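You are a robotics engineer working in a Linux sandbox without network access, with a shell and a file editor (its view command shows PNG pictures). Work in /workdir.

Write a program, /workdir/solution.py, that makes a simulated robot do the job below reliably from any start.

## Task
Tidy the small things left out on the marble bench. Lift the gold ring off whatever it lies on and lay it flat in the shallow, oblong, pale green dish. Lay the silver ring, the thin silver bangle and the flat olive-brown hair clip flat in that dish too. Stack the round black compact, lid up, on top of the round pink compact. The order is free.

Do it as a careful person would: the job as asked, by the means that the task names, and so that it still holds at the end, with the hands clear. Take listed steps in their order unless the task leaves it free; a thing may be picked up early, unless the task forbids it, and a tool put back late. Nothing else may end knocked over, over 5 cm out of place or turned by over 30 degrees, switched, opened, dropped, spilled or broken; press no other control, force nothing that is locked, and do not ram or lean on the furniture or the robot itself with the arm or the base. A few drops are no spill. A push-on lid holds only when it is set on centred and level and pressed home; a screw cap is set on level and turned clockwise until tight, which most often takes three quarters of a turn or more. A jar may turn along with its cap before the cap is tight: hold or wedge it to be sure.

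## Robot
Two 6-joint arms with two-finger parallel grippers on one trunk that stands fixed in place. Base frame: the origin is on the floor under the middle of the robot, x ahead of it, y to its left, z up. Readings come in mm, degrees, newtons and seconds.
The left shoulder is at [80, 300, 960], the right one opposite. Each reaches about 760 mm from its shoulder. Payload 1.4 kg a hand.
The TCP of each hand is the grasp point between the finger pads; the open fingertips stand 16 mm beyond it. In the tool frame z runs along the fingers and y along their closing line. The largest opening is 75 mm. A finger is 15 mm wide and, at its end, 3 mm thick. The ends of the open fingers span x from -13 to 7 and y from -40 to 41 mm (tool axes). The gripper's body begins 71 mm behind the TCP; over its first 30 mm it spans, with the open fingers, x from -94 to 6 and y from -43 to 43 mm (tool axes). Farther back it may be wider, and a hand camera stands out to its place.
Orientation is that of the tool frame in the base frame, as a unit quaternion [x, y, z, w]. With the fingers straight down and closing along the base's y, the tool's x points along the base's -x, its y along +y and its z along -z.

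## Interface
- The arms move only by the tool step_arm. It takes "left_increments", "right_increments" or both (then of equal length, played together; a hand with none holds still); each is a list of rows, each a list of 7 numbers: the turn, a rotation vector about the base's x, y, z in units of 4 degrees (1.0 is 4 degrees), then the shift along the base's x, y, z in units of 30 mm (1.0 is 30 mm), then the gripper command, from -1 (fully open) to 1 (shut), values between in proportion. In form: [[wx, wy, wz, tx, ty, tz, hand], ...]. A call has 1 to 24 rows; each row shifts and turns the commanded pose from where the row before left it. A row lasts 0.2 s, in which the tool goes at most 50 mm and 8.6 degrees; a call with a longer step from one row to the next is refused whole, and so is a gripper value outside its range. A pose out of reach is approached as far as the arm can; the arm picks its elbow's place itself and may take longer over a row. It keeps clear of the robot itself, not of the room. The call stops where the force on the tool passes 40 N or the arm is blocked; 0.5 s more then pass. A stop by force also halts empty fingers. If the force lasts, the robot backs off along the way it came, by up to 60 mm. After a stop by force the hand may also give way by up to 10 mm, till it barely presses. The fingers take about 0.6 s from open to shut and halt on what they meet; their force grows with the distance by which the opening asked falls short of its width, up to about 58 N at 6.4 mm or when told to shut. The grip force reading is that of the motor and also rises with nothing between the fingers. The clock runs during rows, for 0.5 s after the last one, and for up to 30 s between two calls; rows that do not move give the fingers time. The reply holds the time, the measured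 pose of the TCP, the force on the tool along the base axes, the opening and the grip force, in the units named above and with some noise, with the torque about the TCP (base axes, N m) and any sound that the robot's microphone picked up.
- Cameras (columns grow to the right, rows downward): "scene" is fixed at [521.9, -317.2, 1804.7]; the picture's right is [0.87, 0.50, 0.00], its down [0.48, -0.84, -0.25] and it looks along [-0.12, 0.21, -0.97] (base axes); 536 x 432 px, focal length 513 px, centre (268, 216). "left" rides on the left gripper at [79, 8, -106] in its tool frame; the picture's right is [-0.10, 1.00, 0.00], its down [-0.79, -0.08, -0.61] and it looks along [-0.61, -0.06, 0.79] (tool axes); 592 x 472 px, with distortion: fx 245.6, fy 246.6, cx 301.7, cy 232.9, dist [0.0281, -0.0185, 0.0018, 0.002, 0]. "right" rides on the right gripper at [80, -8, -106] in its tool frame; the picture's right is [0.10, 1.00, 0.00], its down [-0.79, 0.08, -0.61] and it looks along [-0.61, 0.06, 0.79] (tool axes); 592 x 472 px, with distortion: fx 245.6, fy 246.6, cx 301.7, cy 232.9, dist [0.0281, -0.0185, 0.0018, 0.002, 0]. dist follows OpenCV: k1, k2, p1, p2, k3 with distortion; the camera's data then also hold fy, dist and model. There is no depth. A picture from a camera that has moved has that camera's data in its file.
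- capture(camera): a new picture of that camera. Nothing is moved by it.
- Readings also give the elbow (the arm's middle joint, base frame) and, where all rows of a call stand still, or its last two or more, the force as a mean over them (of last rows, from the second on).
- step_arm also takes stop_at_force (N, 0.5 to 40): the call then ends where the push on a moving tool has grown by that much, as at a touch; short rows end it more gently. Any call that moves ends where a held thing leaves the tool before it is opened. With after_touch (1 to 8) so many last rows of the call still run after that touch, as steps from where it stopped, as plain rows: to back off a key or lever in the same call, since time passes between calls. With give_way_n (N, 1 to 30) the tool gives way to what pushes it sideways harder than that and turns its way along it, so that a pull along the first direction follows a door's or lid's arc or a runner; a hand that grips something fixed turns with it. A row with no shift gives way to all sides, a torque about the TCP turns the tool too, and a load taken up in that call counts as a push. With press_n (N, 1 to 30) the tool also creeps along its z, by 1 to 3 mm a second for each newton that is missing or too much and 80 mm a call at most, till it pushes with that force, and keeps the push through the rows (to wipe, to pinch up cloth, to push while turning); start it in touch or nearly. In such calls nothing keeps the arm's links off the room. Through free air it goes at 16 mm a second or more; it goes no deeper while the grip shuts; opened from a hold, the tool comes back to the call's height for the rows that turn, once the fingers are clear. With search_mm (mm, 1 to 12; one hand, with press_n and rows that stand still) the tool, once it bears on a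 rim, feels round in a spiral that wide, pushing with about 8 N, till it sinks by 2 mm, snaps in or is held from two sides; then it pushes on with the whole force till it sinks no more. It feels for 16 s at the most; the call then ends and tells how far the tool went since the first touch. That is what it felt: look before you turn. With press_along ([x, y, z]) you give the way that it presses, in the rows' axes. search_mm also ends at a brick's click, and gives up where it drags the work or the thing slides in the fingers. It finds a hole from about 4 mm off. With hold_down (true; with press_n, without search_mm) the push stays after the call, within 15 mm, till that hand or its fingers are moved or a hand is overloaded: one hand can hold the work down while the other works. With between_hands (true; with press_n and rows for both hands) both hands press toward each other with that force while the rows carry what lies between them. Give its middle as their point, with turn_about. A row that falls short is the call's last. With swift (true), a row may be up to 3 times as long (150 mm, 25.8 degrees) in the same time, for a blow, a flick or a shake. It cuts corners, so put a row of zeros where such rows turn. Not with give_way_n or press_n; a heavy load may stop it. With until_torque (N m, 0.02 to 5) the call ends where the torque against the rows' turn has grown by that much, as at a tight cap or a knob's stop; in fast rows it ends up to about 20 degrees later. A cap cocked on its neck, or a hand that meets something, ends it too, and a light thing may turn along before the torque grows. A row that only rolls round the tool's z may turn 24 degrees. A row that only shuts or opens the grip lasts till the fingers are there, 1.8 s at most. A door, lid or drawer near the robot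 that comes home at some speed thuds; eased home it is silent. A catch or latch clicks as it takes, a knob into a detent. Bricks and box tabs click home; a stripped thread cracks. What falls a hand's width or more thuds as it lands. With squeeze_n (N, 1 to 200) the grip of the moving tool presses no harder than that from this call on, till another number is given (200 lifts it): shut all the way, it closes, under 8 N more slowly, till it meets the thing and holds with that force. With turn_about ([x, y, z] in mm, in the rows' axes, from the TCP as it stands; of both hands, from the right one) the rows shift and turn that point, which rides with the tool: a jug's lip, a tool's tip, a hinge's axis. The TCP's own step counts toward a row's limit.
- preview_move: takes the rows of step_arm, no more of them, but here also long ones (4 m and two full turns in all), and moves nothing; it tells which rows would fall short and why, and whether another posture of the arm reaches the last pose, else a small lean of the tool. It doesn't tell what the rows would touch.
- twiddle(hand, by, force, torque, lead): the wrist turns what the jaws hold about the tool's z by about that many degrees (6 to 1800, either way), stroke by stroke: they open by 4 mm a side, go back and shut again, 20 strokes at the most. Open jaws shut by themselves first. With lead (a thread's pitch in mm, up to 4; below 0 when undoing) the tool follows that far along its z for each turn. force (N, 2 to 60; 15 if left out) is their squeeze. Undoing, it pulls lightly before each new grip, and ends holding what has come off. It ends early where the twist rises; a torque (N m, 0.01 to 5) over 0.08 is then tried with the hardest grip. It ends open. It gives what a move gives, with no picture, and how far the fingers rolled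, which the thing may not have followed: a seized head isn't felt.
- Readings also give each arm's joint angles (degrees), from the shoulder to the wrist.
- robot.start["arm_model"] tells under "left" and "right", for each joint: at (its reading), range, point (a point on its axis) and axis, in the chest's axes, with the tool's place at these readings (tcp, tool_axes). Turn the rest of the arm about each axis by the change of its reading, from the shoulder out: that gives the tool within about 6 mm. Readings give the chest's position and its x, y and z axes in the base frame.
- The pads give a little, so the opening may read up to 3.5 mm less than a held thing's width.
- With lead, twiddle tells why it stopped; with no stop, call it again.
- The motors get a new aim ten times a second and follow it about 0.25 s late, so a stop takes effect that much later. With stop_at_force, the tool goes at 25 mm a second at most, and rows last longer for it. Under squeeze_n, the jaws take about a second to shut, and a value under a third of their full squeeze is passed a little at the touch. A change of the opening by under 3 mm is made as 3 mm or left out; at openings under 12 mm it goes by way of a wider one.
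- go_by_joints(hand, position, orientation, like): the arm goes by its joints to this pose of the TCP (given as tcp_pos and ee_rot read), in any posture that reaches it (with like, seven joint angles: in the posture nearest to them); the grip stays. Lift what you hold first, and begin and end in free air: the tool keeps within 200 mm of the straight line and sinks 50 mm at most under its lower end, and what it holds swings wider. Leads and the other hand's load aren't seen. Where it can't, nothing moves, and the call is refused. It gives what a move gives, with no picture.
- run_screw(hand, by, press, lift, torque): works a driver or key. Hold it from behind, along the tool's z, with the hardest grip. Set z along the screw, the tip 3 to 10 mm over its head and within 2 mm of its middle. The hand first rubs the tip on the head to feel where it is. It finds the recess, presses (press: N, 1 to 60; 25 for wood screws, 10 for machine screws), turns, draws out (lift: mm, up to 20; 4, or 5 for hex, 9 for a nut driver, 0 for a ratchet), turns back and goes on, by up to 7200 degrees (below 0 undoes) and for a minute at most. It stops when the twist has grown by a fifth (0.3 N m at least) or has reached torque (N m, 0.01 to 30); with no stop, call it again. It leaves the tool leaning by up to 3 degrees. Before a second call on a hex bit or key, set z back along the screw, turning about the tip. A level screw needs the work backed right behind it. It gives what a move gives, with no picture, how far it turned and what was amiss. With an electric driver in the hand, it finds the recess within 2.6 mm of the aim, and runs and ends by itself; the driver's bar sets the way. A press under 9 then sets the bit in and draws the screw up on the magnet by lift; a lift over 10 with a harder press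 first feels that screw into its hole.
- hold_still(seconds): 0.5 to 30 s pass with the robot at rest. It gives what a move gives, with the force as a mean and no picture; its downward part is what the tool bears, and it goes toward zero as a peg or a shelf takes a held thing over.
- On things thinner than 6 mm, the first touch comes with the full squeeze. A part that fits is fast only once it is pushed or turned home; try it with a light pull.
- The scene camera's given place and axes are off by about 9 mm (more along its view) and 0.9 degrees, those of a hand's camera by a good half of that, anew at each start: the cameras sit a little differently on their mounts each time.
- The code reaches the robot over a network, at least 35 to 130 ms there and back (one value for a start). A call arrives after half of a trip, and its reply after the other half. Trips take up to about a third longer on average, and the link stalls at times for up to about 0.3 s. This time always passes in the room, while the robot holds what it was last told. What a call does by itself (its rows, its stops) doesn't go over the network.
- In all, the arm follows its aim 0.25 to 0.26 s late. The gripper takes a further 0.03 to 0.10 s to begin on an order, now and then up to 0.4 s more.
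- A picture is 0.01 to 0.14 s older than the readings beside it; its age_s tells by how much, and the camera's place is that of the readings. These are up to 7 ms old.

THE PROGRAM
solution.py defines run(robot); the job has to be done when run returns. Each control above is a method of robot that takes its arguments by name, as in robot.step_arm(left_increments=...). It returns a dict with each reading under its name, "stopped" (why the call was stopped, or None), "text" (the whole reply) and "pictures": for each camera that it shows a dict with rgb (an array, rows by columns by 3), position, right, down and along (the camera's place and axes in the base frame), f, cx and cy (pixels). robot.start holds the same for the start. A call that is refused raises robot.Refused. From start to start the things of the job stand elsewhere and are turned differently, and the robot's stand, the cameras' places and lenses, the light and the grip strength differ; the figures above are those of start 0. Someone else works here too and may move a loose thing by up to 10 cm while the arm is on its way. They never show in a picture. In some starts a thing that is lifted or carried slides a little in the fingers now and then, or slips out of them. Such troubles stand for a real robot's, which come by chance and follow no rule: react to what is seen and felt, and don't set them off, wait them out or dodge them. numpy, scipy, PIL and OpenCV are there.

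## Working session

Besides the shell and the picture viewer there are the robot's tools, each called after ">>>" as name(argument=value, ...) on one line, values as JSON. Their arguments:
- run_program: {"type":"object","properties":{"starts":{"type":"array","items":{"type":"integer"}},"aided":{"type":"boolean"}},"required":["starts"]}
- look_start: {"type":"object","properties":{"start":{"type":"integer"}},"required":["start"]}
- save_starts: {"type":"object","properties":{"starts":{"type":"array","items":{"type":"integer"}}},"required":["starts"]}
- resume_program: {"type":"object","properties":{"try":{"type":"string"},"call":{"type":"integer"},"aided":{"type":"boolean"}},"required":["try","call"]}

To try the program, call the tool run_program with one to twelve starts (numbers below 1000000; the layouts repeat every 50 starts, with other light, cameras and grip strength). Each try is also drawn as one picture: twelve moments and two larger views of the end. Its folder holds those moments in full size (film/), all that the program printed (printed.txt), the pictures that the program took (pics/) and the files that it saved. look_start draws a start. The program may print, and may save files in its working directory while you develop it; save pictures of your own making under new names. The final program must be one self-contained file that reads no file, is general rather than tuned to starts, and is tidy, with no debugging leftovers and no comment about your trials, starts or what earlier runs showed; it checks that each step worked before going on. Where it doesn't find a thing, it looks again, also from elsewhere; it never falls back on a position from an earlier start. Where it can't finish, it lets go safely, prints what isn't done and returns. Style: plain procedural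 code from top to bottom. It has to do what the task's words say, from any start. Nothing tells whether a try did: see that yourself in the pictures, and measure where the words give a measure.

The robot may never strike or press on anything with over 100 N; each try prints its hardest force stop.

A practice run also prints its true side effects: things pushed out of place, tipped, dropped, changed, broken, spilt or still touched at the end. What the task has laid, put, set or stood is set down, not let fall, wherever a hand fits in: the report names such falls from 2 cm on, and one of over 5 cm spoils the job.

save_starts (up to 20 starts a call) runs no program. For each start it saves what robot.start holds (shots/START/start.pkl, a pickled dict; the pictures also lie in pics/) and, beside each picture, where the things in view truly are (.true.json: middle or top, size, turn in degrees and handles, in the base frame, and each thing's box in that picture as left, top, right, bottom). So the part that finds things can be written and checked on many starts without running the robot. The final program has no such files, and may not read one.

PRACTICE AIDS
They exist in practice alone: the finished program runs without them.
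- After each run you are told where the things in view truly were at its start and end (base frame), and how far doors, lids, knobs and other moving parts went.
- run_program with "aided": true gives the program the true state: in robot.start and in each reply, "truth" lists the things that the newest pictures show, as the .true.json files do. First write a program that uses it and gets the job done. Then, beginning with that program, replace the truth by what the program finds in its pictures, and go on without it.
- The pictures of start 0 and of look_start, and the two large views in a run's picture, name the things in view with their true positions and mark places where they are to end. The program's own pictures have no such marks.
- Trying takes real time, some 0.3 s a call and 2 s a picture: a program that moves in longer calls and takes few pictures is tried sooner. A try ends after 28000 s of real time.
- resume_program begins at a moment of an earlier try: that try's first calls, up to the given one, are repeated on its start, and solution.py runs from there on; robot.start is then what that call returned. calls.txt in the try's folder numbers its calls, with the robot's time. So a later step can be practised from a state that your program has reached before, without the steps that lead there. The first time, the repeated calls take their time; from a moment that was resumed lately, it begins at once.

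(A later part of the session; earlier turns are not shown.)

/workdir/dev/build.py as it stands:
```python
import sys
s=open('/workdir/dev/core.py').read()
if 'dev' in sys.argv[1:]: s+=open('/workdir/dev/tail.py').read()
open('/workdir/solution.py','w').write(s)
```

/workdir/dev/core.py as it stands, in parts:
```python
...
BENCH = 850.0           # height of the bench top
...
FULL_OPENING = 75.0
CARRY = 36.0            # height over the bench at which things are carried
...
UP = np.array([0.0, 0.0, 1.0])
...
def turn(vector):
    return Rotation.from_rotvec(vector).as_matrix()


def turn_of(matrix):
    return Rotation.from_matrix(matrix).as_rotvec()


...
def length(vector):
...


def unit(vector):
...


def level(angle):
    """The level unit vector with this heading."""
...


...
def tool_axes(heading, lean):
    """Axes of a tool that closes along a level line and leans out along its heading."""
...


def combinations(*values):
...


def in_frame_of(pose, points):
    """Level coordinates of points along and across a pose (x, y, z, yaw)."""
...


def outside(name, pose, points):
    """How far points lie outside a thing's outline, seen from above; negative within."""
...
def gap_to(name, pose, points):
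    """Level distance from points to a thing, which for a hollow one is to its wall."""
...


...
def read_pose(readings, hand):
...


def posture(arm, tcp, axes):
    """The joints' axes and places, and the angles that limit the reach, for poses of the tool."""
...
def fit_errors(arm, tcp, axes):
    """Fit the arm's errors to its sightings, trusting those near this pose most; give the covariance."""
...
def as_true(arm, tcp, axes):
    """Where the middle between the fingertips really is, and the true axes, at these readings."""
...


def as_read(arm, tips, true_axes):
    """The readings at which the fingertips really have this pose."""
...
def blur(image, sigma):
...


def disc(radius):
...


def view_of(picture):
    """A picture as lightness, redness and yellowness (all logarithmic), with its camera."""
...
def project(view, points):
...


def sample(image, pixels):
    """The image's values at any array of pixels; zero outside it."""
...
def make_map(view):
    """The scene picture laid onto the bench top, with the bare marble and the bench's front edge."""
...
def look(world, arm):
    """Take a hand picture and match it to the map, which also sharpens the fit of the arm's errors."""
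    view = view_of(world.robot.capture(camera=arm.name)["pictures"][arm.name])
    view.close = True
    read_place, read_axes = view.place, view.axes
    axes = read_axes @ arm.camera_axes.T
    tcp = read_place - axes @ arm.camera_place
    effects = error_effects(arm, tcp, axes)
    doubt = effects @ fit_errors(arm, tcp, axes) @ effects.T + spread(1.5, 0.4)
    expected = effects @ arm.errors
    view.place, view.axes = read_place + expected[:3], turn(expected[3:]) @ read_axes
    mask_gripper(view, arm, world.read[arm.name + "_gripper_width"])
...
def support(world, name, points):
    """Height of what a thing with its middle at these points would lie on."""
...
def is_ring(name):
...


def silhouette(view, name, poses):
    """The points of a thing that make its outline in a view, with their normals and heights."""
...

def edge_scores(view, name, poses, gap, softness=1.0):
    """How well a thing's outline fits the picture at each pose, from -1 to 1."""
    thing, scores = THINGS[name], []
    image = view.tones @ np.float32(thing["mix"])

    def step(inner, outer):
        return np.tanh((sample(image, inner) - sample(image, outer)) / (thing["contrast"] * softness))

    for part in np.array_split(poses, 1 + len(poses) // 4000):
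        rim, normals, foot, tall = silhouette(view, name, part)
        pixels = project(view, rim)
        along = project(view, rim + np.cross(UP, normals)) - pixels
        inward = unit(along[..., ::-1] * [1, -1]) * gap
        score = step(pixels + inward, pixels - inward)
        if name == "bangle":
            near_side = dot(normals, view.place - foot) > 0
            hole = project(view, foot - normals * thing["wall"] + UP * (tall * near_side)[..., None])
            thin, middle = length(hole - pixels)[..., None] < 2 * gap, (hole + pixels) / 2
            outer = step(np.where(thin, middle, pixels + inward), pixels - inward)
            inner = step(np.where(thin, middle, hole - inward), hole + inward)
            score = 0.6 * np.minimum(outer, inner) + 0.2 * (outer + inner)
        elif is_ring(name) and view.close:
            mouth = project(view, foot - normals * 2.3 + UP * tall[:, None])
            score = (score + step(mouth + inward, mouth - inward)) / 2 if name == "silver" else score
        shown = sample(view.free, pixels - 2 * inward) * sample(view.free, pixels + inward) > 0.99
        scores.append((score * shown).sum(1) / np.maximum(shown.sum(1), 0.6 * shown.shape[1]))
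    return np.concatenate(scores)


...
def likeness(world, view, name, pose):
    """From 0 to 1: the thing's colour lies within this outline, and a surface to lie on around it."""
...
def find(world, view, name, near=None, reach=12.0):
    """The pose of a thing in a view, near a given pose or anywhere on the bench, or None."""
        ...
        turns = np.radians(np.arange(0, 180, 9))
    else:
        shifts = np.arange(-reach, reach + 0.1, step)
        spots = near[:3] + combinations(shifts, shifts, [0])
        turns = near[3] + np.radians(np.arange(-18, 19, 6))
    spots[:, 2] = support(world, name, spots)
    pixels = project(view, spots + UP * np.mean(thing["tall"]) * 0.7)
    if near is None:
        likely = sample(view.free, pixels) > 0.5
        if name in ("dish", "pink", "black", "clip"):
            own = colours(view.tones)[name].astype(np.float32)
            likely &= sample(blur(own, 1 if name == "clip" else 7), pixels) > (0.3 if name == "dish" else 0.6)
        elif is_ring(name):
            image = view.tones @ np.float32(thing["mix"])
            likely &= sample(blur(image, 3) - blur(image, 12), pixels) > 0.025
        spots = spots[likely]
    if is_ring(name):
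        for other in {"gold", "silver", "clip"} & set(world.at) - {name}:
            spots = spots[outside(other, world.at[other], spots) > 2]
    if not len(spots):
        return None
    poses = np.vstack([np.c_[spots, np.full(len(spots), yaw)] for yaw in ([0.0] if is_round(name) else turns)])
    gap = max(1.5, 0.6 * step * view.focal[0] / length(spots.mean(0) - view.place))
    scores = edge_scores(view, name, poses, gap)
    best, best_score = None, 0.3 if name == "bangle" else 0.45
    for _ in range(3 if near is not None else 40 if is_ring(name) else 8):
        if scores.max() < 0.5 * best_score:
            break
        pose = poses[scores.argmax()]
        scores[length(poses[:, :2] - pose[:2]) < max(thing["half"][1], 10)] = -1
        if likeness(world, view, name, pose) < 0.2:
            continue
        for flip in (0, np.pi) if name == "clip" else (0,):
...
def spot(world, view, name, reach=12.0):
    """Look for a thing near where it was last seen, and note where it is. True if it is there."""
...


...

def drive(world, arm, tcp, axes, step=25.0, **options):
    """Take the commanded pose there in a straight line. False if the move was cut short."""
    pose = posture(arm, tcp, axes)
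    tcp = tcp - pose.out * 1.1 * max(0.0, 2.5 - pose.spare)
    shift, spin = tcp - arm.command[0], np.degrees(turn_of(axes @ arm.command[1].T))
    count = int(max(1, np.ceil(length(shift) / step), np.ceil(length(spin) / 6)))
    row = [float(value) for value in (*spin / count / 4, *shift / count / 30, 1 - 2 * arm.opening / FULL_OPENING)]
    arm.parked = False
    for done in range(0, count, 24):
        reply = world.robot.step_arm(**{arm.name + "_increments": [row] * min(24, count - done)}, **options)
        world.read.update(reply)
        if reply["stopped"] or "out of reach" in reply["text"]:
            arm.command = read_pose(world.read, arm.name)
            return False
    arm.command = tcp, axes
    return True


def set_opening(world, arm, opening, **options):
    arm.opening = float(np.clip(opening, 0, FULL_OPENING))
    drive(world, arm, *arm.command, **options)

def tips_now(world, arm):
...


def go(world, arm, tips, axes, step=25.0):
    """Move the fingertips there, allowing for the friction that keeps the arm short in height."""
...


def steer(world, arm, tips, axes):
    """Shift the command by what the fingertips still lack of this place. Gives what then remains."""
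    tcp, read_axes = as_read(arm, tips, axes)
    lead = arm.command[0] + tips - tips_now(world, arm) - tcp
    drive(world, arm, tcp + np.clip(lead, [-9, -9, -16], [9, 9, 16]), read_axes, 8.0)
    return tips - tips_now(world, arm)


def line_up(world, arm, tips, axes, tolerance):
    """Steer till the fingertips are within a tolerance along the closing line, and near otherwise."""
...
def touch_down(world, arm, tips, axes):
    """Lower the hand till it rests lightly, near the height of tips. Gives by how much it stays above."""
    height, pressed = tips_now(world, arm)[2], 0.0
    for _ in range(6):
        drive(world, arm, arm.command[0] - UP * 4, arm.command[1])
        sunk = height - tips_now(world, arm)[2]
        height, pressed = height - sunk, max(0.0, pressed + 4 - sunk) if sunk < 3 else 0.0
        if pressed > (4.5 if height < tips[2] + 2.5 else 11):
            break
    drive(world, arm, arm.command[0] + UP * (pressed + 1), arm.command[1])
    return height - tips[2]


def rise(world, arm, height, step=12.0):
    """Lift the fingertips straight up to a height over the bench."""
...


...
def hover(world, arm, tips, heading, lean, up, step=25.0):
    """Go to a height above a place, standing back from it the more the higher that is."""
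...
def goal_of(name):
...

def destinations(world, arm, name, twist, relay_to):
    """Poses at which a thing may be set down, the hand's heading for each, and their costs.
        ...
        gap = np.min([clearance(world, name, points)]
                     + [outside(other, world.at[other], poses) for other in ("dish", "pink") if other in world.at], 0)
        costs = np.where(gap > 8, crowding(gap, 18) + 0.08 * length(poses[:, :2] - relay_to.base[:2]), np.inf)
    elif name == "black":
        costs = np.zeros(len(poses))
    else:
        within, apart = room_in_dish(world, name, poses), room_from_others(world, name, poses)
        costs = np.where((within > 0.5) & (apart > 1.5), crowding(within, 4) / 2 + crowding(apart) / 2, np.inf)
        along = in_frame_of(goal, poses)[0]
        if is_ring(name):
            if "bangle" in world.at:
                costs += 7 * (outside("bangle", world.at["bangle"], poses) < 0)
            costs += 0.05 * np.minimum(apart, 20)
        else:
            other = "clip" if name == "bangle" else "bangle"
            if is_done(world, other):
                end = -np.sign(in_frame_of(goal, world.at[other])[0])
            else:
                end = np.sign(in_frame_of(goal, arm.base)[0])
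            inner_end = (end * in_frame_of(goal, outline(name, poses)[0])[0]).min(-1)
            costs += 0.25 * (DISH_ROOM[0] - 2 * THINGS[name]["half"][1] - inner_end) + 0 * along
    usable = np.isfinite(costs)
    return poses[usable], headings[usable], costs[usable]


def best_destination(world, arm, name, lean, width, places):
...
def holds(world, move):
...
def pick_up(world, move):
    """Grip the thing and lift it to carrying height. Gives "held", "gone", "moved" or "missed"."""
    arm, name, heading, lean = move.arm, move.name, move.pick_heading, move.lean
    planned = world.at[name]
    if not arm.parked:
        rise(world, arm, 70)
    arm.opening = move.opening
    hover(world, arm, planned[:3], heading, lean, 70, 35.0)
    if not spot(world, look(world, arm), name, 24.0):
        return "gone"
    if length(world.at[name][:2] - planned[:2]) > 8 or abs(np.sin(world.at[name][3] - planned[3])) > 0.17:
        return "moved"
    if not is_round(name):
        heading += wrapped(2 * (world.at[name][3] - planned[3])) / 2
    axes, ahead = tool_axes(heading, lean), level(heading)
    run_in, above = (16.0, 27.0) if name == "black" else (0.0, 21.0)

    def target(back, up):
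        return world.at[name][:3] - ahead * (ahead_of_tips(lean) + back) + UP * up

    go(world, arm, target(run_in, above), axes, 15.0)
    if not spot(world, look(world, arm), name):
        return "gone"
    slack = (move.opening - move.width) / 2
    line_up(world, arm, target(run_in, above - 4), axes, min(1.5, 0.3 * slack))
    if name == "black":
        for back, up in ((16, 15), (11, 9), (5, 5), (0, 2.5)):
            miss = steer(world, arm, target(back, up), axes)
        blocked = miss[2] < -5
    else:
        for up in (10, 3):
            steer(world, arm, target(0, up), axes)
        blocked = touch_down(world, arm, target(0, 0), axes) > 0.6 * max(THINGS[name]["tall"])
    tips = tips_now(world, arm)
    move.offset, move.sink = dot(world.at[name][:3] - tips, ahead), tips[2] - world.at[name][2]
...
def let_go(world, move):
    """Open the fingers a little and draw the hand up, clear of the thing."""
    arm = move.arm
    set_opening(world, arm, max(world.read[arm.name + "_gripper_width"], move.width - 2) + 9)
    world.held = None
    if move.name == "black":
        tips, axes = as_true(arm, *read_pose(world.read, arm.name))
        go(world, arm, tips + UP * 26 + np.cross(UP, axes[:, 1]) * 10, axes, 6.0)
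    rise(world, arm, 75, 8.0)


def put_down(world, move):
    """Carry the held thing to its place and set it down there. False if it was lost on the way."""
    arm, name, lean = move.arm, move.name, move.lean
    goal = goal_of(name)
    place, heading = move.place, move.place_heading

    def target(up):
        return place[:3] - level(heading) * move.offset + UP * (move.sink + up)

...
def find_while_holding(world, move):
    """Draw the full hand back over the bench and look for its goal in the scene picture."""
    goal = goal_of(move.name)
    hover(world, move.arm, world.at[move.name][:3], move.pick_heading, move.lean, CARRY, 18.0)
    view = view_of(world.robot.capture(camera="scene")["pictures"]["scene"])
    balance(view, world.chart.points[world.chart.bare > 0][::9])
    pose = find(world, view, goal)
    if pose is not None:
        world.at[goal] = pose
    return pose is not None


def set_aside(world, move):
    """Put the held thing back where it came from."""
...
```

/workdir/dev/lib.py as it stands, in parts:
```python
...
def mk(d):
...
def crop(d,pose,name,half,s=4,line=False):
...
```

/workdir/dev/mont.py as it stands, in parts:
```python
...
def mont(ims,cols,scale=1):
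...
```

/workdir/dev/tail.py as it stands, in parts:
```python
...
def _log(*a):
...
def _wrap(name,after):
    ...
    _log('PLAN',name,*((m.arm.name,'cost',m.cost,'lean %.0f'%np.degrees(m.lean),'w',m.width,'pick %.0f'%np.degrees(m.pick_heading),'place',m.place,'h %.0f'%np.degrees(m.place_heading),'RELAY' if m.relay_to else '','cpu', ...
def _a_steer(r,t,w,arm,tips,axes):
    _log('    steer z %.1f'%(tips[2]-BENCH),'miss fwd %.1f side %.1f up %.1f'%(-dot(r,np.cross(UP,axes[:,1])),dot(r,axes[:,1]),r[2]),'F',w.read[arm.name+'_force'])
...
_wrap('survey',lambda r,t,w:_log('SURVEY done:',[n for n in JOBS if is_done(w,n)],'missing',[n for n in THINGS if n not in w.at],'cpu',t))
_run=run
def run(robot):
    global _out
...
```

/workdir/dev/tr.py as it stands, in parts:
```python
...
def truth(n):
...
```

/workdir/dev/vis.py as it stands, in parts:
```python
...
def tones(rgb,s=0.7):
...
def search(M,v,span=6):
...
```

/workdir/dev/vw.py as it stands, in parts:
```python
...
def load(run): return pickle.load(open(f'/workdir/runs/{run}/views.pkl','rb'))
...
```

View /workdir/runs/007_start0/pics/004_scene.png

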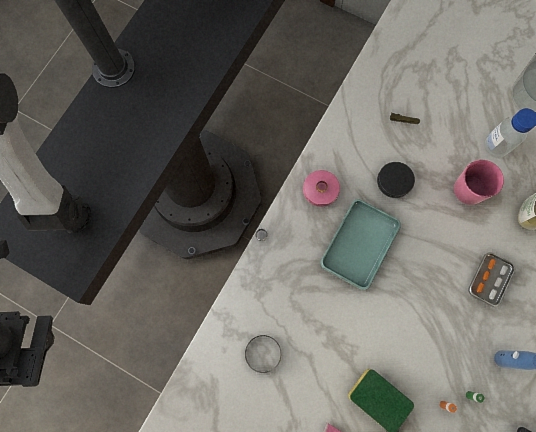

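```bash
cd /workdir
python3 - <<'EOF'
import re
s=open('dev/core.py').read()
def rep(a,b,cnt=1):
    global s
    assert s.count(a)>=1,a
    s=s.replace(a,b) if cnt==0 else s.replace(a,b,cnt)
def fn(name,new):
    global s
    m=re.search(r'^def '+name+r'\(.*?(?=^\S)(?<=\n\n\n)',s+'\n\nX',re.S|re.M); assert m,name
    s=(s+'\n\nX')[:m.start()]+(new.strip('\n')+'\n\n\n' if new.strip() else '')+(s+'\n\nX')[m.end():]; s=s[:-3]
open('dev/ed.py','w').write('''import re
s=open('/workdir/dev/core.py').read()
def rep(a,b):
    global s
    assert s.count(a)==1,(s.count(a),a)
    s=s.replace(a,b)
def fn(name,new):
    global s
    t=s+'\\n\\nX'
    m=re.search(r'^def '+name+r'\\(.*?\\n\\n\\n(?=\\S)',t,re.S|re.M); assert m,name
    s=(t[:m.start()]+(new.strip('\\n')+'\\n\\n\\n' if new.strip() else '')+t[m.end():])[:-3]
def save(): open('/workdir/dev/core.py','w').write(s)
''')
EOF
git init -q . 2>/dev/null; printf 'runs\nshots\nv\npics\nstart0\n__pycache__\n' > .gitignore; git add -A >/dev/null; git -c user.name=a -c user.email=a@b commit -qm v1; 
cat > dev/p.py <<'EOF'
from ed import *
fn('drive','''
def drive(world, arm, tcp, axes, step=25.0, **options):
    """Take the commanded pose there in a straight line, easing in and out. False if cut short."""
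    pose = posture(arm, tcp, axes)
    tcp = tcp - pose.out * 1.1 * max(0.0, 2.5 - pose.spare)
    shift, spin = tcp - arm.command[0], np.degrees(turn_of(axes @ arm.command[1].T))
    count = int(np.ceil(max(length(shift) / step, length(spin) / 6)))
    ramp = min(count, 3)
    shares = np.convolve(np.ones(count) / count, np.ones(ramp) / ramp) if count else np.zeros(1)
    grip = 1 - 2 * arm.opening / FULL_OPENING
    rows = [[*map(float, share * spin / 4), *map(float, share * shift / 30), grip] for share in shares]
    arm.parked = False
    for part in np.array_split(rows, 1 + (len(rows) - 1) // 24):
        reply = world.robot.step_arm(**{arm.name + "_increments": part.tolist()}, **options)
        world.read.update(reply)
        if reply["stopped"] or "out of reach" in reply["text"]:
            arm.command = read_pose(world.read, arm.name)
            return False
    arm.command = tcp, axes
    return True
''')
rep('''    view = view_of(world.robot.capture(camera=arm.name)["pictures"][arm.name])
''','''    world.read.update(world.robot.hold_still(seconds=0.5))
    view = view_of(world.robot.capture(camera=arm.name)["pictures"][arm.name])
''')
rep('''[9, 9, 16]), read_axes, 8.0)''','''[9, 9, 16]), read_axes, 2.5)''')
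rep('''        drive(world, arm, arm.command[0] - UP * 4, arm.command[1])''','''        drive(world, arm, arm.command[0] - UP * 4, arm.command[1], 2.5)''')
rep('''        elif is_ring(name):
            image = view.tones @ np.float32(thing["mix"])
            likely &= sample(blur(image, 3) - blur(image, 12), pixels) > 0.025
''','')
rep('''0.3 if name == "bangle" else 0.45''','''0.2 if name == "bangle" else 0.45''')
fn('put_down','''
def carry(world, move, tips, heading):
    """Take the held thing there leg by leg, keeping its height. False if it slipped out."""
    arm = move.arm
    start, start_axes = as_true(arm, *read_pose(world.read, arm.name))
    spin = turn_of(tool_axes(heading, move.lean) @ start_axes.T)
    legs = int(1 + max(length(tips - start) / 70, length(spin) / 0.5))
    for share in np.arange(1, legs + 1) / legs:
        goal, axes = start + (tips - start) * share, turn(spin * share) @ start_axes
        goal[2] = tips[2]
        if tips_now(world, arm)[2] < tips[2] - 5:
            steer(world, arm, np.array([*tips_now(world, arm)[:2], tips[2]]), as_true(arm, *arm.command)[1])
        fit_errors(arm, *as_read(arm, goal, axes))
        steer(world, arm, goal, axes, 14.0)
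        if not holds(world, move):
            return False
    return True


def put_down(world, move):
    """Carry the held thing to its place and set it down there. False if it was lost on the way."""
    arm, name, lean = move.arm, move.name, move.lean
    goal = goal_of(name)
    place, heading = move.place, move.place_heading

    def target(up):
        return place[:3] - level(heading) * move.offset + UP * (move.sink + up)

    for _ in range(4):
        clear = max(BENCH + CARRY - place[2], 20.0)
        if not holds(world, move) or not carry(world, move, target(clear), heading):
            return False
        view = look(world, arm)
        if move.relay_to is not None:
            break
        if name == "black":
            held = tips_now(world, arm) + level(heading) * move.offset - UP * move.sink
            hide(view, name, np.array([*held, 0]))
        before = world.at[goal]
        seen = spot(world, view, goal, 15.0)
        if not seen and not find_while_holding(world, move):
            return set_aside(world, move)
        if name == "black":
            place = np.array([*world.at[goal][:2], *place[2:]])
        if seen and length(world.at[goal][:2] - before[:2]) < 6 and abs(np.sin(world.at[goal][3] - before[3])) < 0.08:
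            break
        places = destinations(world, arm, name, move.twist, None)
        _, place, heading = best_destination(world, arm, name, lean, move.width, places)
        if place is None:
            return set_aside(world, move)
    else:
        return set_aside(world, move)
    axes = tool_axes(heading, lean)
    line_up(world, arm, target(clear - 8), axes, 1.3)
    for up in np.arange(clear - 15, 0, -7.0):
        steer(world, arm, target(max(up, 2.5)), axes)
        if not holds(world, move):
            return False
    touch_down(world, arm, target(0), axes)
    if not holds(world, move):
        return False
    world.at[name] = np.array([*(tips_now(world, arm) + level(heading) * move.offset)[:2], place[2], place[3]])
    let_go(world, move)
    return True
''')
fn('steer','''
def steer(world, arm, tips, axes, step=2.5):
    """Shift the command by what the fingertips still lack of this place. Gives what then remains."""
    tcp, read_axes = as_read(arm, tips, axes)
    lead = arm.command[0] + tips - tips_now(world, arm) - tcp
    drive(world, arm, tcp + np.clip(lead, [-9, -9, -16], [9, 9, 16]), read_axes, step)
    return tips - tips_now(world, arm)
''')
rep('''def edge_scores(''','''def hide(view, name, pose):
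    """Leave out of the view what a solid thing at this pose covers."""
    pixels = project(view, silhouette(view, name, pose[None])[0][0])
    covered = cv2.fillConvexPoly(np.zeros(view.free.shape, np.uint8), cv2.convexHull(pixels.astype(np.int32)), 1)
    view.free = view.free * (1 - cv2.dilate(covered, disc(3)))


def edge_scores(''')
rep('''    hover(world, move.arm, world.at[move.name][:3], move.pick_heading, move.lean, CARRY, 18.0)
''','''    carry(world, move, np.array([*world.at[move.name][:2], BENCH + CARRY + 4]), move.pick_heading)
''')
rep('''    rise(world, arm, 75, 8.0)
''','''    rise(world, arm, 36, 5.0)
    tips, axes = as_true(arm, *read_pose(world.read, arm.name))
    go(world, arm, tips + UP * 35 - unit((tips - arm.base) * [1, 1, 0]) * 16, axes, 12.0)
''')
rep('''            if "bangle" in world.at:
                costs += 7 * (outside("bangle", world.at["bangle"], poses) < 0)
            costs += 0.05 * np.minimum(apart, 20)
''','''            costs += 0.5 * np.maximum(0, 12 - apart) + 0.3 * np.maximum(0, 7 - within)
            if "bangle" in world.at and name == "silver":
                costs += 2 * (outside("bangle", world.at["bangle"], poses) < 0)
''')
rep('''        along = in_frame_of(goal, poses)[0]
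''','')
rep(' + 0 * along','')
rep('''        return "gone"
    slack''','''        return "gone"
    slack''')
rep('''    if not spot(world, look(world, arm), name, 24.0):
        return "gone"''','''    if not spot(world, look(world, arm), name, 24.0):
        world.mistaken.append((name, planned[:2]))
        del world.at[name]
        return "gone"''')
rep('''(0, 2.5)):''','''(0, 4)):''')
rep('(11, 9), (5, 5)','(11, 10), (5, 6)')
save()
EOF
cd dev; python3 p.py; cd ..; sed -i 's/def _a_steer(r,t,w,arm,tips,axes):/def _a_steer(r,t,w,arm,tips,axes,*a):/' dev/tail.py
python3 - <<'EOF'
import sys; sys.path.insert(0,'dev')
from lib import *
D=load('007_start0')
for i in (0,13,51): print(i,[(t['name'],t.get('centre'),t.get('yaw')) for t in D['views'][i]['truth']])
print(D['views'][13]['truth'][0])
print(D['calls'][38][2].keys())
EOF
```

```text
0 [('gold ring', [450.0, -20.0, 871.0], -90.0), ('jewellery dish', None, -90.0), ('silver ring', [394.0, -155.0, 853.0], 171.0), ('bangle', [505.0, -343.0, 854.0], -126.0), ('hair clip', [527.0, 191.0, 854.0], -160.0), ('powder compact', [567.0, 65.0, 855.0], -70.0), ('powder compact', [450.0, -20.0, 855.0], -90.0)]
13 [('gold ring', [450.0, -20.0, 871.0], -90.0), ('jewellery dish', None, -90.0), ('silver ring', [394.0, -155.0, 853.0], 171.0), ('bangle', [562.0, -110.0, 894.0], -61.0), ('hair clip', [527.0, 191.0, 854.0], -160.0), ('powder compact', [567.0, 65.0, 855.0], -70.0), ('powder compact', [450.0, -20.0, 855.0], -90.0), ('jewellery dish', [565.0, -80.0, 858.0], -90.0)]
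51 [('gold ring', [551.0, -40.0, 857.0], -86.0), ('jewellery dish', None, -90.0), ('silver ring', [394.0, -155.0, 853.0], 171.0), ('bangle', [565.0, -107.0, 858.0], -60.0), ('hair clip', [578.0, -45.0, 858.0], -133.0), ('powder compact', [445.0, -18.0, 883.0], -88.0), ('powder compact', [451.0, -22.0, 855.0], -90.0), ('jewellery dish', [565.0, -80.0, 858.0], -90.0)]
{'name': 'gold ring', 'centre': [450.0, -20.0, 871.0], 'size': [22.0, 21.0, 6.0], 'yaw': -90.0, 'tilt': 0, 'foot_top_z': [868.0, 874.0]}
dict_keys(['stopped', 'text', 't', 'left_tcp_pos', 'left_ee_rot', 'left_force', 'left_torque', 'left_gripper_width', 'left_gripper_force', 'left_joint angles', 'left_elbow', 'right_tcp_pos', 'right_ee_rot', 'right_force', 'right_torque', 'right_gripper_width', 'right_gripper_force', 'right_joint angles', 'right_elbow', "right joints allow a turn about the tool's z of", 'chest position', 'chest axes'])bash: git: command not found
bash: git: command not found
```

>>> save_starts(starts=[50,51,52,53,54,55,56,57,58,59,60,61,62,63,64,65,66,67,68,69])

```text
shots/50: start.pkl, pics/000_scene.true.json, pics/000_right.true.json, pics/000_left.true.json
shots/51: start.pkl, pics/000_scene.true.json, pics/000_right.true.json, pics/000_left.true.json
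shots/52: start.pkl, pics/000_scene.true.json, pics/000_right.true.json, pics/000_left.true.json
shots/53: start.pkl, pics/000_scene.true.json, pics/000_right.true.json, pics/000_left.true.json
shots/54: start.pkl, pics/000_scene.true.json, pics/000_right.true.json, pics/000_left.true.json
shots/55: start.pkl, pics/000_scene.true.json, pics/000_right.true.json, pics/000_left.true.json
shots/56: start.pkl, pics/000_scene.true.json, pics/000_right.true.json, pics/000_left.true.json
shots/57: start.pkl, pics/000_scene.true.json, pics/000_right.true.json, pics/000_left.true.json
shots/58: start.pkl, pics/000_scene.true.json, pics/000_right.true.json, pics/000_left.true.json
shots/59: start.pkl, pics/000_scene.true.json, pics/000_right.true.json, pics/000_left.true.json
shots/60: start.pkl, pics/000_scene.true.json, pics/000_right.true.json, pics/000_left.true.json
shots/61: start.pkl, pics/000_scene.true.json, pics/000_right.true.json, pics/000_left.true.json
shots/62: start.pkl, pics/000_scene.true.json, pics/000_right.true.json, pics/000_left.true.json
shots/63: start.pkl, pics/000_scene.true.json, pics/000_right.true.json, pics/000_left.true.json
shots/64: start.pkl, pics/000_scene.true.json, pics/000_right.true.json, pics/000_left.true.json
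shots/65: start.pkl, pics/000_scene.true.json, pics/000_right.true.json, pics/000_left.true.json
shots/66: start.pkl, pics/000_scene.true.json, pics/000_right.true.json, pics/000_left.true.json
shots/67: start.pkl, pics/000_scene.true.json, pics/000_right.true.json, pics/000_left.true.json
shots/68: start.pkl, pics/000_scene.true.json, pics/000_right.true.json, pics/000_left.true.json
shots/69: start.pkl, pics/000_scene.true.json, pics/000_right.true.json, pics/000_left.true.json
```

```bash
cd /workdir; mkdir -p bak; cp dev/core.py bak/core1.py; python3 - <<'EOF'
s=open('dev/tail.py').read()
s=s.replace("_run=run\n","""def _tr(name):
    T=_truth[0]
    if not T: return ''
    key=dict(gold='gold ring',silver='silver ring',clip='hair clip',bangle='bangle',black='powder compact')[name]
    return ' '.join('T%s y%.0f tilt%s'%([int(v) for v in t['centre']],t['yaw'],t.get('tilt')) for t in T if t['name']==key and 'centre' in t)
_wrap('pick_up',lambda r,t,w,m:_log('     ',_tr(m.name)))
_wrap('carry',lambda r,t,w,m,*a:_log('  carry',r,'w',w.read[m.arm.name+'_gripper_width'],_tr(m.name)))
_wrap('put_down',lambda r,t,w,m:_log('     ',_tr(m.name)))
_run=run
""")
open('dev/tail.py','w').write(s)
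EOF
python3 dev/build.py dev; python3 -c "import solution"
```

```text
(no output)
```

```bash
cd /workdir; cat > dev/sc.py <<'EOF'
# cache: scene views of saved starts with true poses in the map frame
from lib import *; from tr import truth
KEY=dict(dish='jewellery dish',pink='pink',black='black',clip='hair clip',bangle='bangle',gold='gold ring',silver='silver ring')
out=[]
for n in [*range(20),*range(50,70)]:
    s=pickle.load(open(f'shots/{n}/start.pkl','rb')); T=truth(n%50); T['gold ring']=T['pink']
    v=view_of(s['pictures']['scene']); ch=make_map(v); w=SimpleNamespace(chart=ch,at={},mistaken=[])
    ch.edge=np.array([0,250.])
    for k in ('dish','pink','black','clip','bangle'):
        p=find(w,v,k)
        if p is not None: w.at[k]=p
    ks=list(w.at); A=np.array([w.at[k][:2] for k in ks]);B=np.array([T[KEY[k]]['centre'][:2] for k in ks],float)
    m,inl=cv2.estimateAffinePartial2D(B,A,ransacReprojThreshold=4)
    if inl.sum()<3: print('skip',n); continue
    true={k:np.array([*(m@[*T[KEY[k]]['centre'][:2],1]),868 if k=='gold' else 850,np.radians(T[KEY[k]]['yaw'])]) for k in KEY}
    out.append(dict(n=n,rgb=s['pictures']['scene']['rgb'],place=v.place,axes=v.axes,focal=v.focal,centre=v.centre,lens=v.lens,close=False,free=v.free,true=true))
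pickle.dump(out,open('v/scenes.pkl','wb'))
cv2.imwrite('v/a.png',mont([crop(d,d['true']['silver'],'silver',14,6) for d in out],10))
EOF
python3 dev/sc.py
```

```text
(no output)
```

View /workdir/v/a.png

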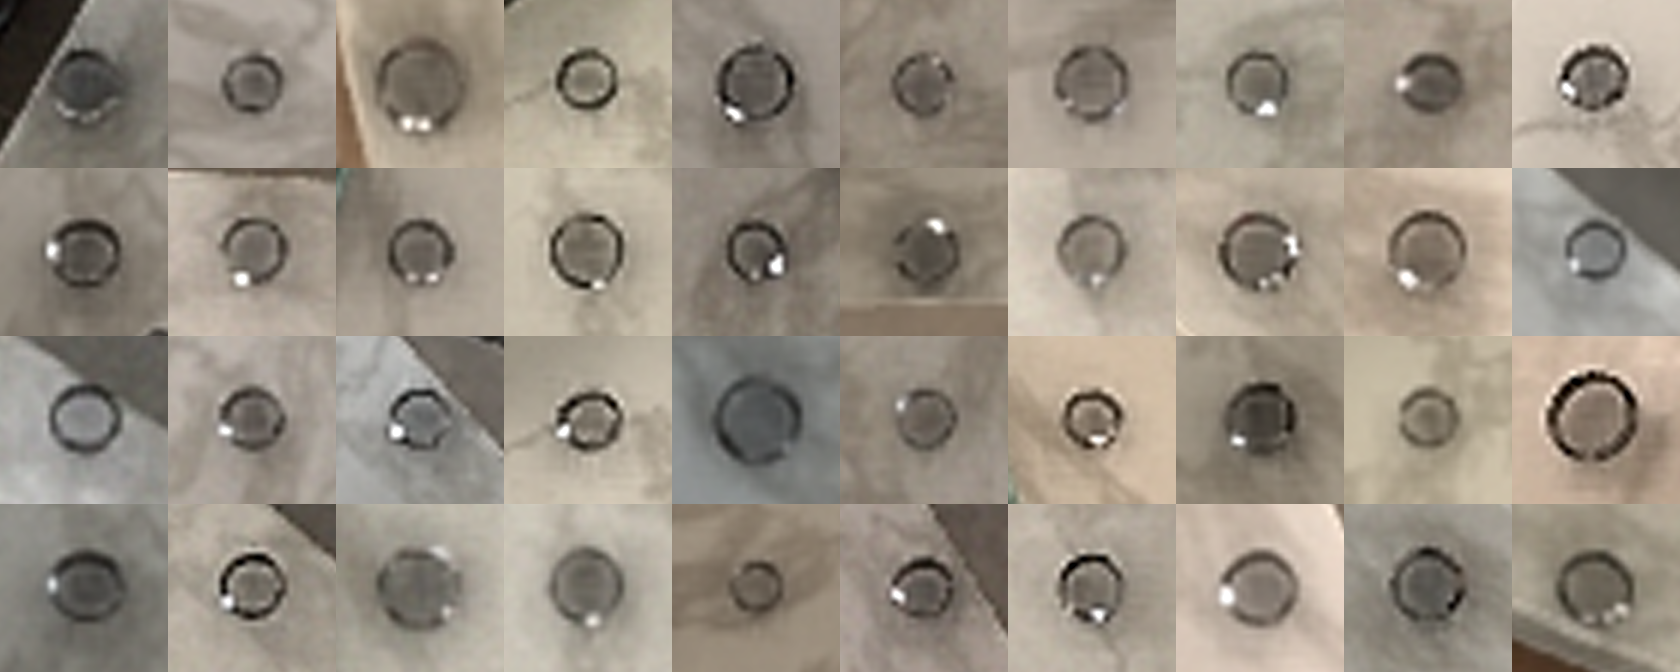

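```bash
cd /workdir; cat > dev/q.py <<'EOF'
from lib import *
S=pickle.load(open('v/scenes.pkl','rb'))
res={}
for d in S:
    v=mk(d); ch=make_map(v); t=d['true']; w=SimpleNamespace(chart=ch,at={k:t[k] for k in('dish','pink','black')},mistaken=[])
    ex=t['dish'][0]-187
    sp=combinations(np.arange(ex+5,830,1.5),np.arange(-500,500,1.5),[850.]); sp[:,2]=support(w,'silver',sp)
    px=project(v,sp); sp=sp[(px>10).all(1)&(px<np.array(v.free.shape[::-1])-10).all(1)]
    L=v.tones[...,0].copy(); L=np.minimum(L,cv2.medianBlur(cv2.medianBlur(L,5),5)+.1)
    ang=level(np.linspace(0,2*np.pi,16,endpoint=False))
    def ring(r,z): return sample(L,project(v,sp[:,None]+ang*r+[0,0,z]))
    wall,out,inn=ring(10.3,4),ring(15,0),ring(5.5,1)
    a,b=np.tanh((out-wall)/.17),np.tanh((inn-wall)/.1)
    pm=lambda x:np.minimum(x[:,:8],x[:,8:]).mean(1)
    sc=dict(a=a.mean(1),ab=(a+b).mean(1)/2,mn=np.minimum(a,b).mean(1),pa=pm(a),pab=(pm(a)+b.mean(1))/2)
    X=np.hstack([wall,out,inn]); X=X-X.mean(1,keepdims=True); T=np.repeat([-.55,0,-.3],16); T=T-T.mean()
    sc['ncc']=X@T/np.sqrt((X*X).sum(1)+48*.05**2)/length(T)
    sc['flat']=(a+b).mean(1)/2-1.5*np.abs(out-np.median(out,1,keepdims=True)).mean(1)-1.5*inn.std(1)
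    near=length(sp[:,:2]-t['silver'][:2]); far=(near>12)&(length(sp[:,:2]-t['gold'][:2])>12)
    for k,x in sc.items():
        f=np.where(far,x,-9).copy(); best=-1
        for _ in range(30):
            i=f.argmax()
            if likeness(w,v,'silver',np.array([*sp[i],0]))>.7: best=f[i]; break
            f[length(sp[:,:2]-sp[i,:2])<10]=-9
        res.setdefault(k,[]).append((x[near<3].max(),best))
for k,r in res.items():
    r=np.array(r); print(k,'true',np.sort(r[:,0])[:5].round(2),'med',np.median(r[:,0]).round(2),'false',np.sort(r[:,1])[-5:].round(2),'med',np.median(r[:,1]).round(2),'margin',np.sort(r[:,0]-r[:,1])[:4].round(2))
EOF
python3 dev/q.py
```

```text
a true [0.68 0.76 0.78 0.82 0.82] med 0.89 false [0.73 0.75 0.76 0.77 0.78] med 0.61 margin [0.04 0.07 0.1  0.13]
ab true [0.03 0.25 0.28 0.31 0.33] med 0.64 false [0.55 0.55 0.56 0.58 0.6 ] med 0.48 margin [-0.41 -0.22 -0.16 -0.12]
mn true [-0.56 -0.4  -0.23 -0.22 -0.2 ] med 0.41 false [0.36 0.36 0.37 0.39 0.43] med 0.3 margin [-0.86 -0.67 -0.5  -0.48]
pa true [0.5  0.59 0.59 0.68 0.68] med 0.83 false [0.56 0.56 0.57 0.62 0.62] med 0.5 margin [0.03 0.06 0.11 0.21]
pab true [-0.09  0.2   0.24  0.27  0.28] med 0.59 false [0.41 0.42 0.43 0.43 0.44] med 0.36 margin [-0.43 -0.16 -0.08 -0.08]
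ncc true [0.48 0.62 0.66 0.69 0.69] med 0.75 false [0.61 0.61 0.61 0.63 0.63] med 0.56 margin [-0.11  0.07  0.1   0.1 ]
flat true [-0.17  0.1   0.17  0.18  0.18] med 0.48 false [0.31 0.32 0.32 0.33 0.36] med 0.28 margin [-0.46 -0.15 -0.14 -0.12]
```

```bash
cd /workdir; python3 - <<'EOF'
s=open('dev/q.py').read()
a=s.index("    sc=dict(a="); b=s.index("    near=length")
s=s[:a]+'''    c=np.tanh((out-inn)/.12); o2=ring(19,0); e=np.tanh((o2-wall)/.17)
    a2=np.tanh((out-wall)/.3)
    sc=dict(pa=pm(a),pc=pm(c),pac=pm((a+c)/2),pa2=pm(a2),pae=pm(np.minimum(a,e)),pai=pm(a)-2*inn.std(1),paci=pm((a+c)/2)-2*inn.std(1),paw=pm(a)-2*np.maximum(0,wall.mean(1)-inn.mean(1)+.1))
'''+s[b:]
s=s.replace("res.setdefault(k,[])","(k=='pa' and ims.append((best,crop(d,sp[i],'silver',20,4)))); res.setdefault(k,[])").replace("res={}","res={}; ims=[]")
s+="cv2.imwrite('v/a.png',mont([i for _,i in sorted(ims,key=lambda x:-x[0])[:20]],10))"
open('dev/q.py','w').write(s)
EOF
python3 dev/q.py
```

```text
pa true [0.5  0.59 0.59 0.68 0.68] med 0.83 false [0.56 0.56 0.57 0.62 0.62] med 0.5 margin [0.03 0.06 0.11 0.21]
pc true [-0.23  0.3   0.76  0.77  0.78] med 0.97 false [1. 1. 1. 1. 1.] med 0.98 margin [-1.23 -0.69 -0.23 -0.22]
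pac true [0.3  0.56 0.68 0.73 0.74] med 0.88 false [0.74 0.76 0.76 0.78 0.79] med 0.68 margin [-0.4  -0.18  0.01  0.03]
pa2 true [0.32 0.45 0.46 0.52 0.52] med 0.64 false [0.43 0.44 0.5  0.5  0.53] med 0.31 margin [-0.01  0.05  0.05  0.1 ]
pae true [-0.05  0.54  0.59  0.65  0.66] med 0.8 false [0.54 0.56 0.57 0.57 0.62] med 0.47 margin [-0.44  0.03  0.1   0.16]
pai true [0.41 0.44 0.51 0.54 0.57] med 0.74 false [0.42 0.49 0.49 0.52 0.53] med 0.28 margin [0.04 0.15 0.2  0.2 ]
paci true [0.23 0.48 0.56 0.63 0.63] med 0.81 false [0.53 0.54 0.55 0.58 0.62] med 0.46 margin [-0.24 -0.02  0.15  0.15]
paw true [-0.    0.33  0.38  0.45  0.48] med 0.72 false [0.39 0.39 0.4  0.43 0.44] med 0.29 margin [-0.31  0.05  0.09  0.15]
```

View /workdir/v/a.png

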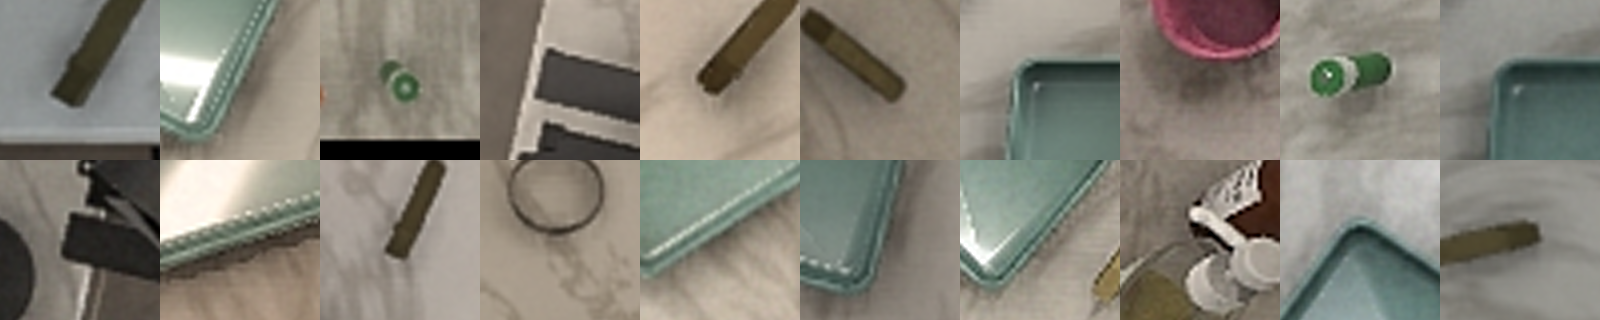

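```bash
cd /workdir; cat > dev/p.py <<'EOF'
from ed import *
rep('''        shown = sample(view.free, pixels - 2 * inward)''','''        elif name == "silver":
            score = np.minimum(score, np.roll(score, score.shape[1] // 2, 1)) * 0.7 + score * 0.3
        shown = sample(view.free, pixels - 2 * inward)''')
rep('''        for other in {"gold", "silver", "clip"} & set(world.at) - {name}:
            spots = spots[outside(other, world.at[other], spots) > 2]
''','''        for other in {"gold", "silver", "clip", "bangle", "dish"} & set(world.at) - {name}:
            spots = spots[gap_to(other, world.at[other], spots) > (2 if view.close else 7)]
''')
rep('''        likely = sample(view.free, pixels) > 0.5
''','''        likely = sample(cv2.erode(view.free, disc(10), borderValue=0), pixels) > 0.5
''')
rep('''0.2 if name == "bangle" else 0.45''','''0.2 if name == "bangle" else 0.4''')
rep('''        world.mistaken.append((name, planned[:2]))''','''        world.mistaken.append((name, planned[:2]))''')
save()
EOF
cd dev; python3 p.py; cd ..; python3 dev/e1.py $(seq 0 19); python3 dev/build.py dev
```

```text
0 missing [] wrong [] edge 185 t 3.6
1 missing [] wrong [] edge 191 t 5.1
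2 missing ['pink', 'clip'] wrong ['gold', 'silver'] edge 80 t 3.3
3 missing [] wrong [] edge 191 t 4.4
4 missing [] wrong [] edge 189 t 2.9
5 missing [] wrong [] edge 188 t 5.0
6 missing [] wrong [] edge 187 t 4.1
7 missing ['bangle'] wrong ['gold'] edge 186 t 5.4
8 missing [] wrong [] edge 188 t 5.4
9 missing [] wrong [] edge 187 t 3.7
10 missing [] wrong ['gold'] edge 170 t 3.8
11 missing [] wrong [] edge 182 t 3.7
12 missing [] wrong [] edge 183 t 4.5
13 missing [] wrong [] edge 187 t 3.8
14 missing [] wrong ['bangle'] edge 187 t 3.6
15 missing [] wrong [] edge 187 t 4.8
16 missing [] wrong [] edge 183 t 4.0
17 missing [] wrong [] edge 187 t 4.2
18 missing [] wrong [] edge 185 t 3.3
19 missing [] wrong ['silver'] edge 190 t 3.7
```

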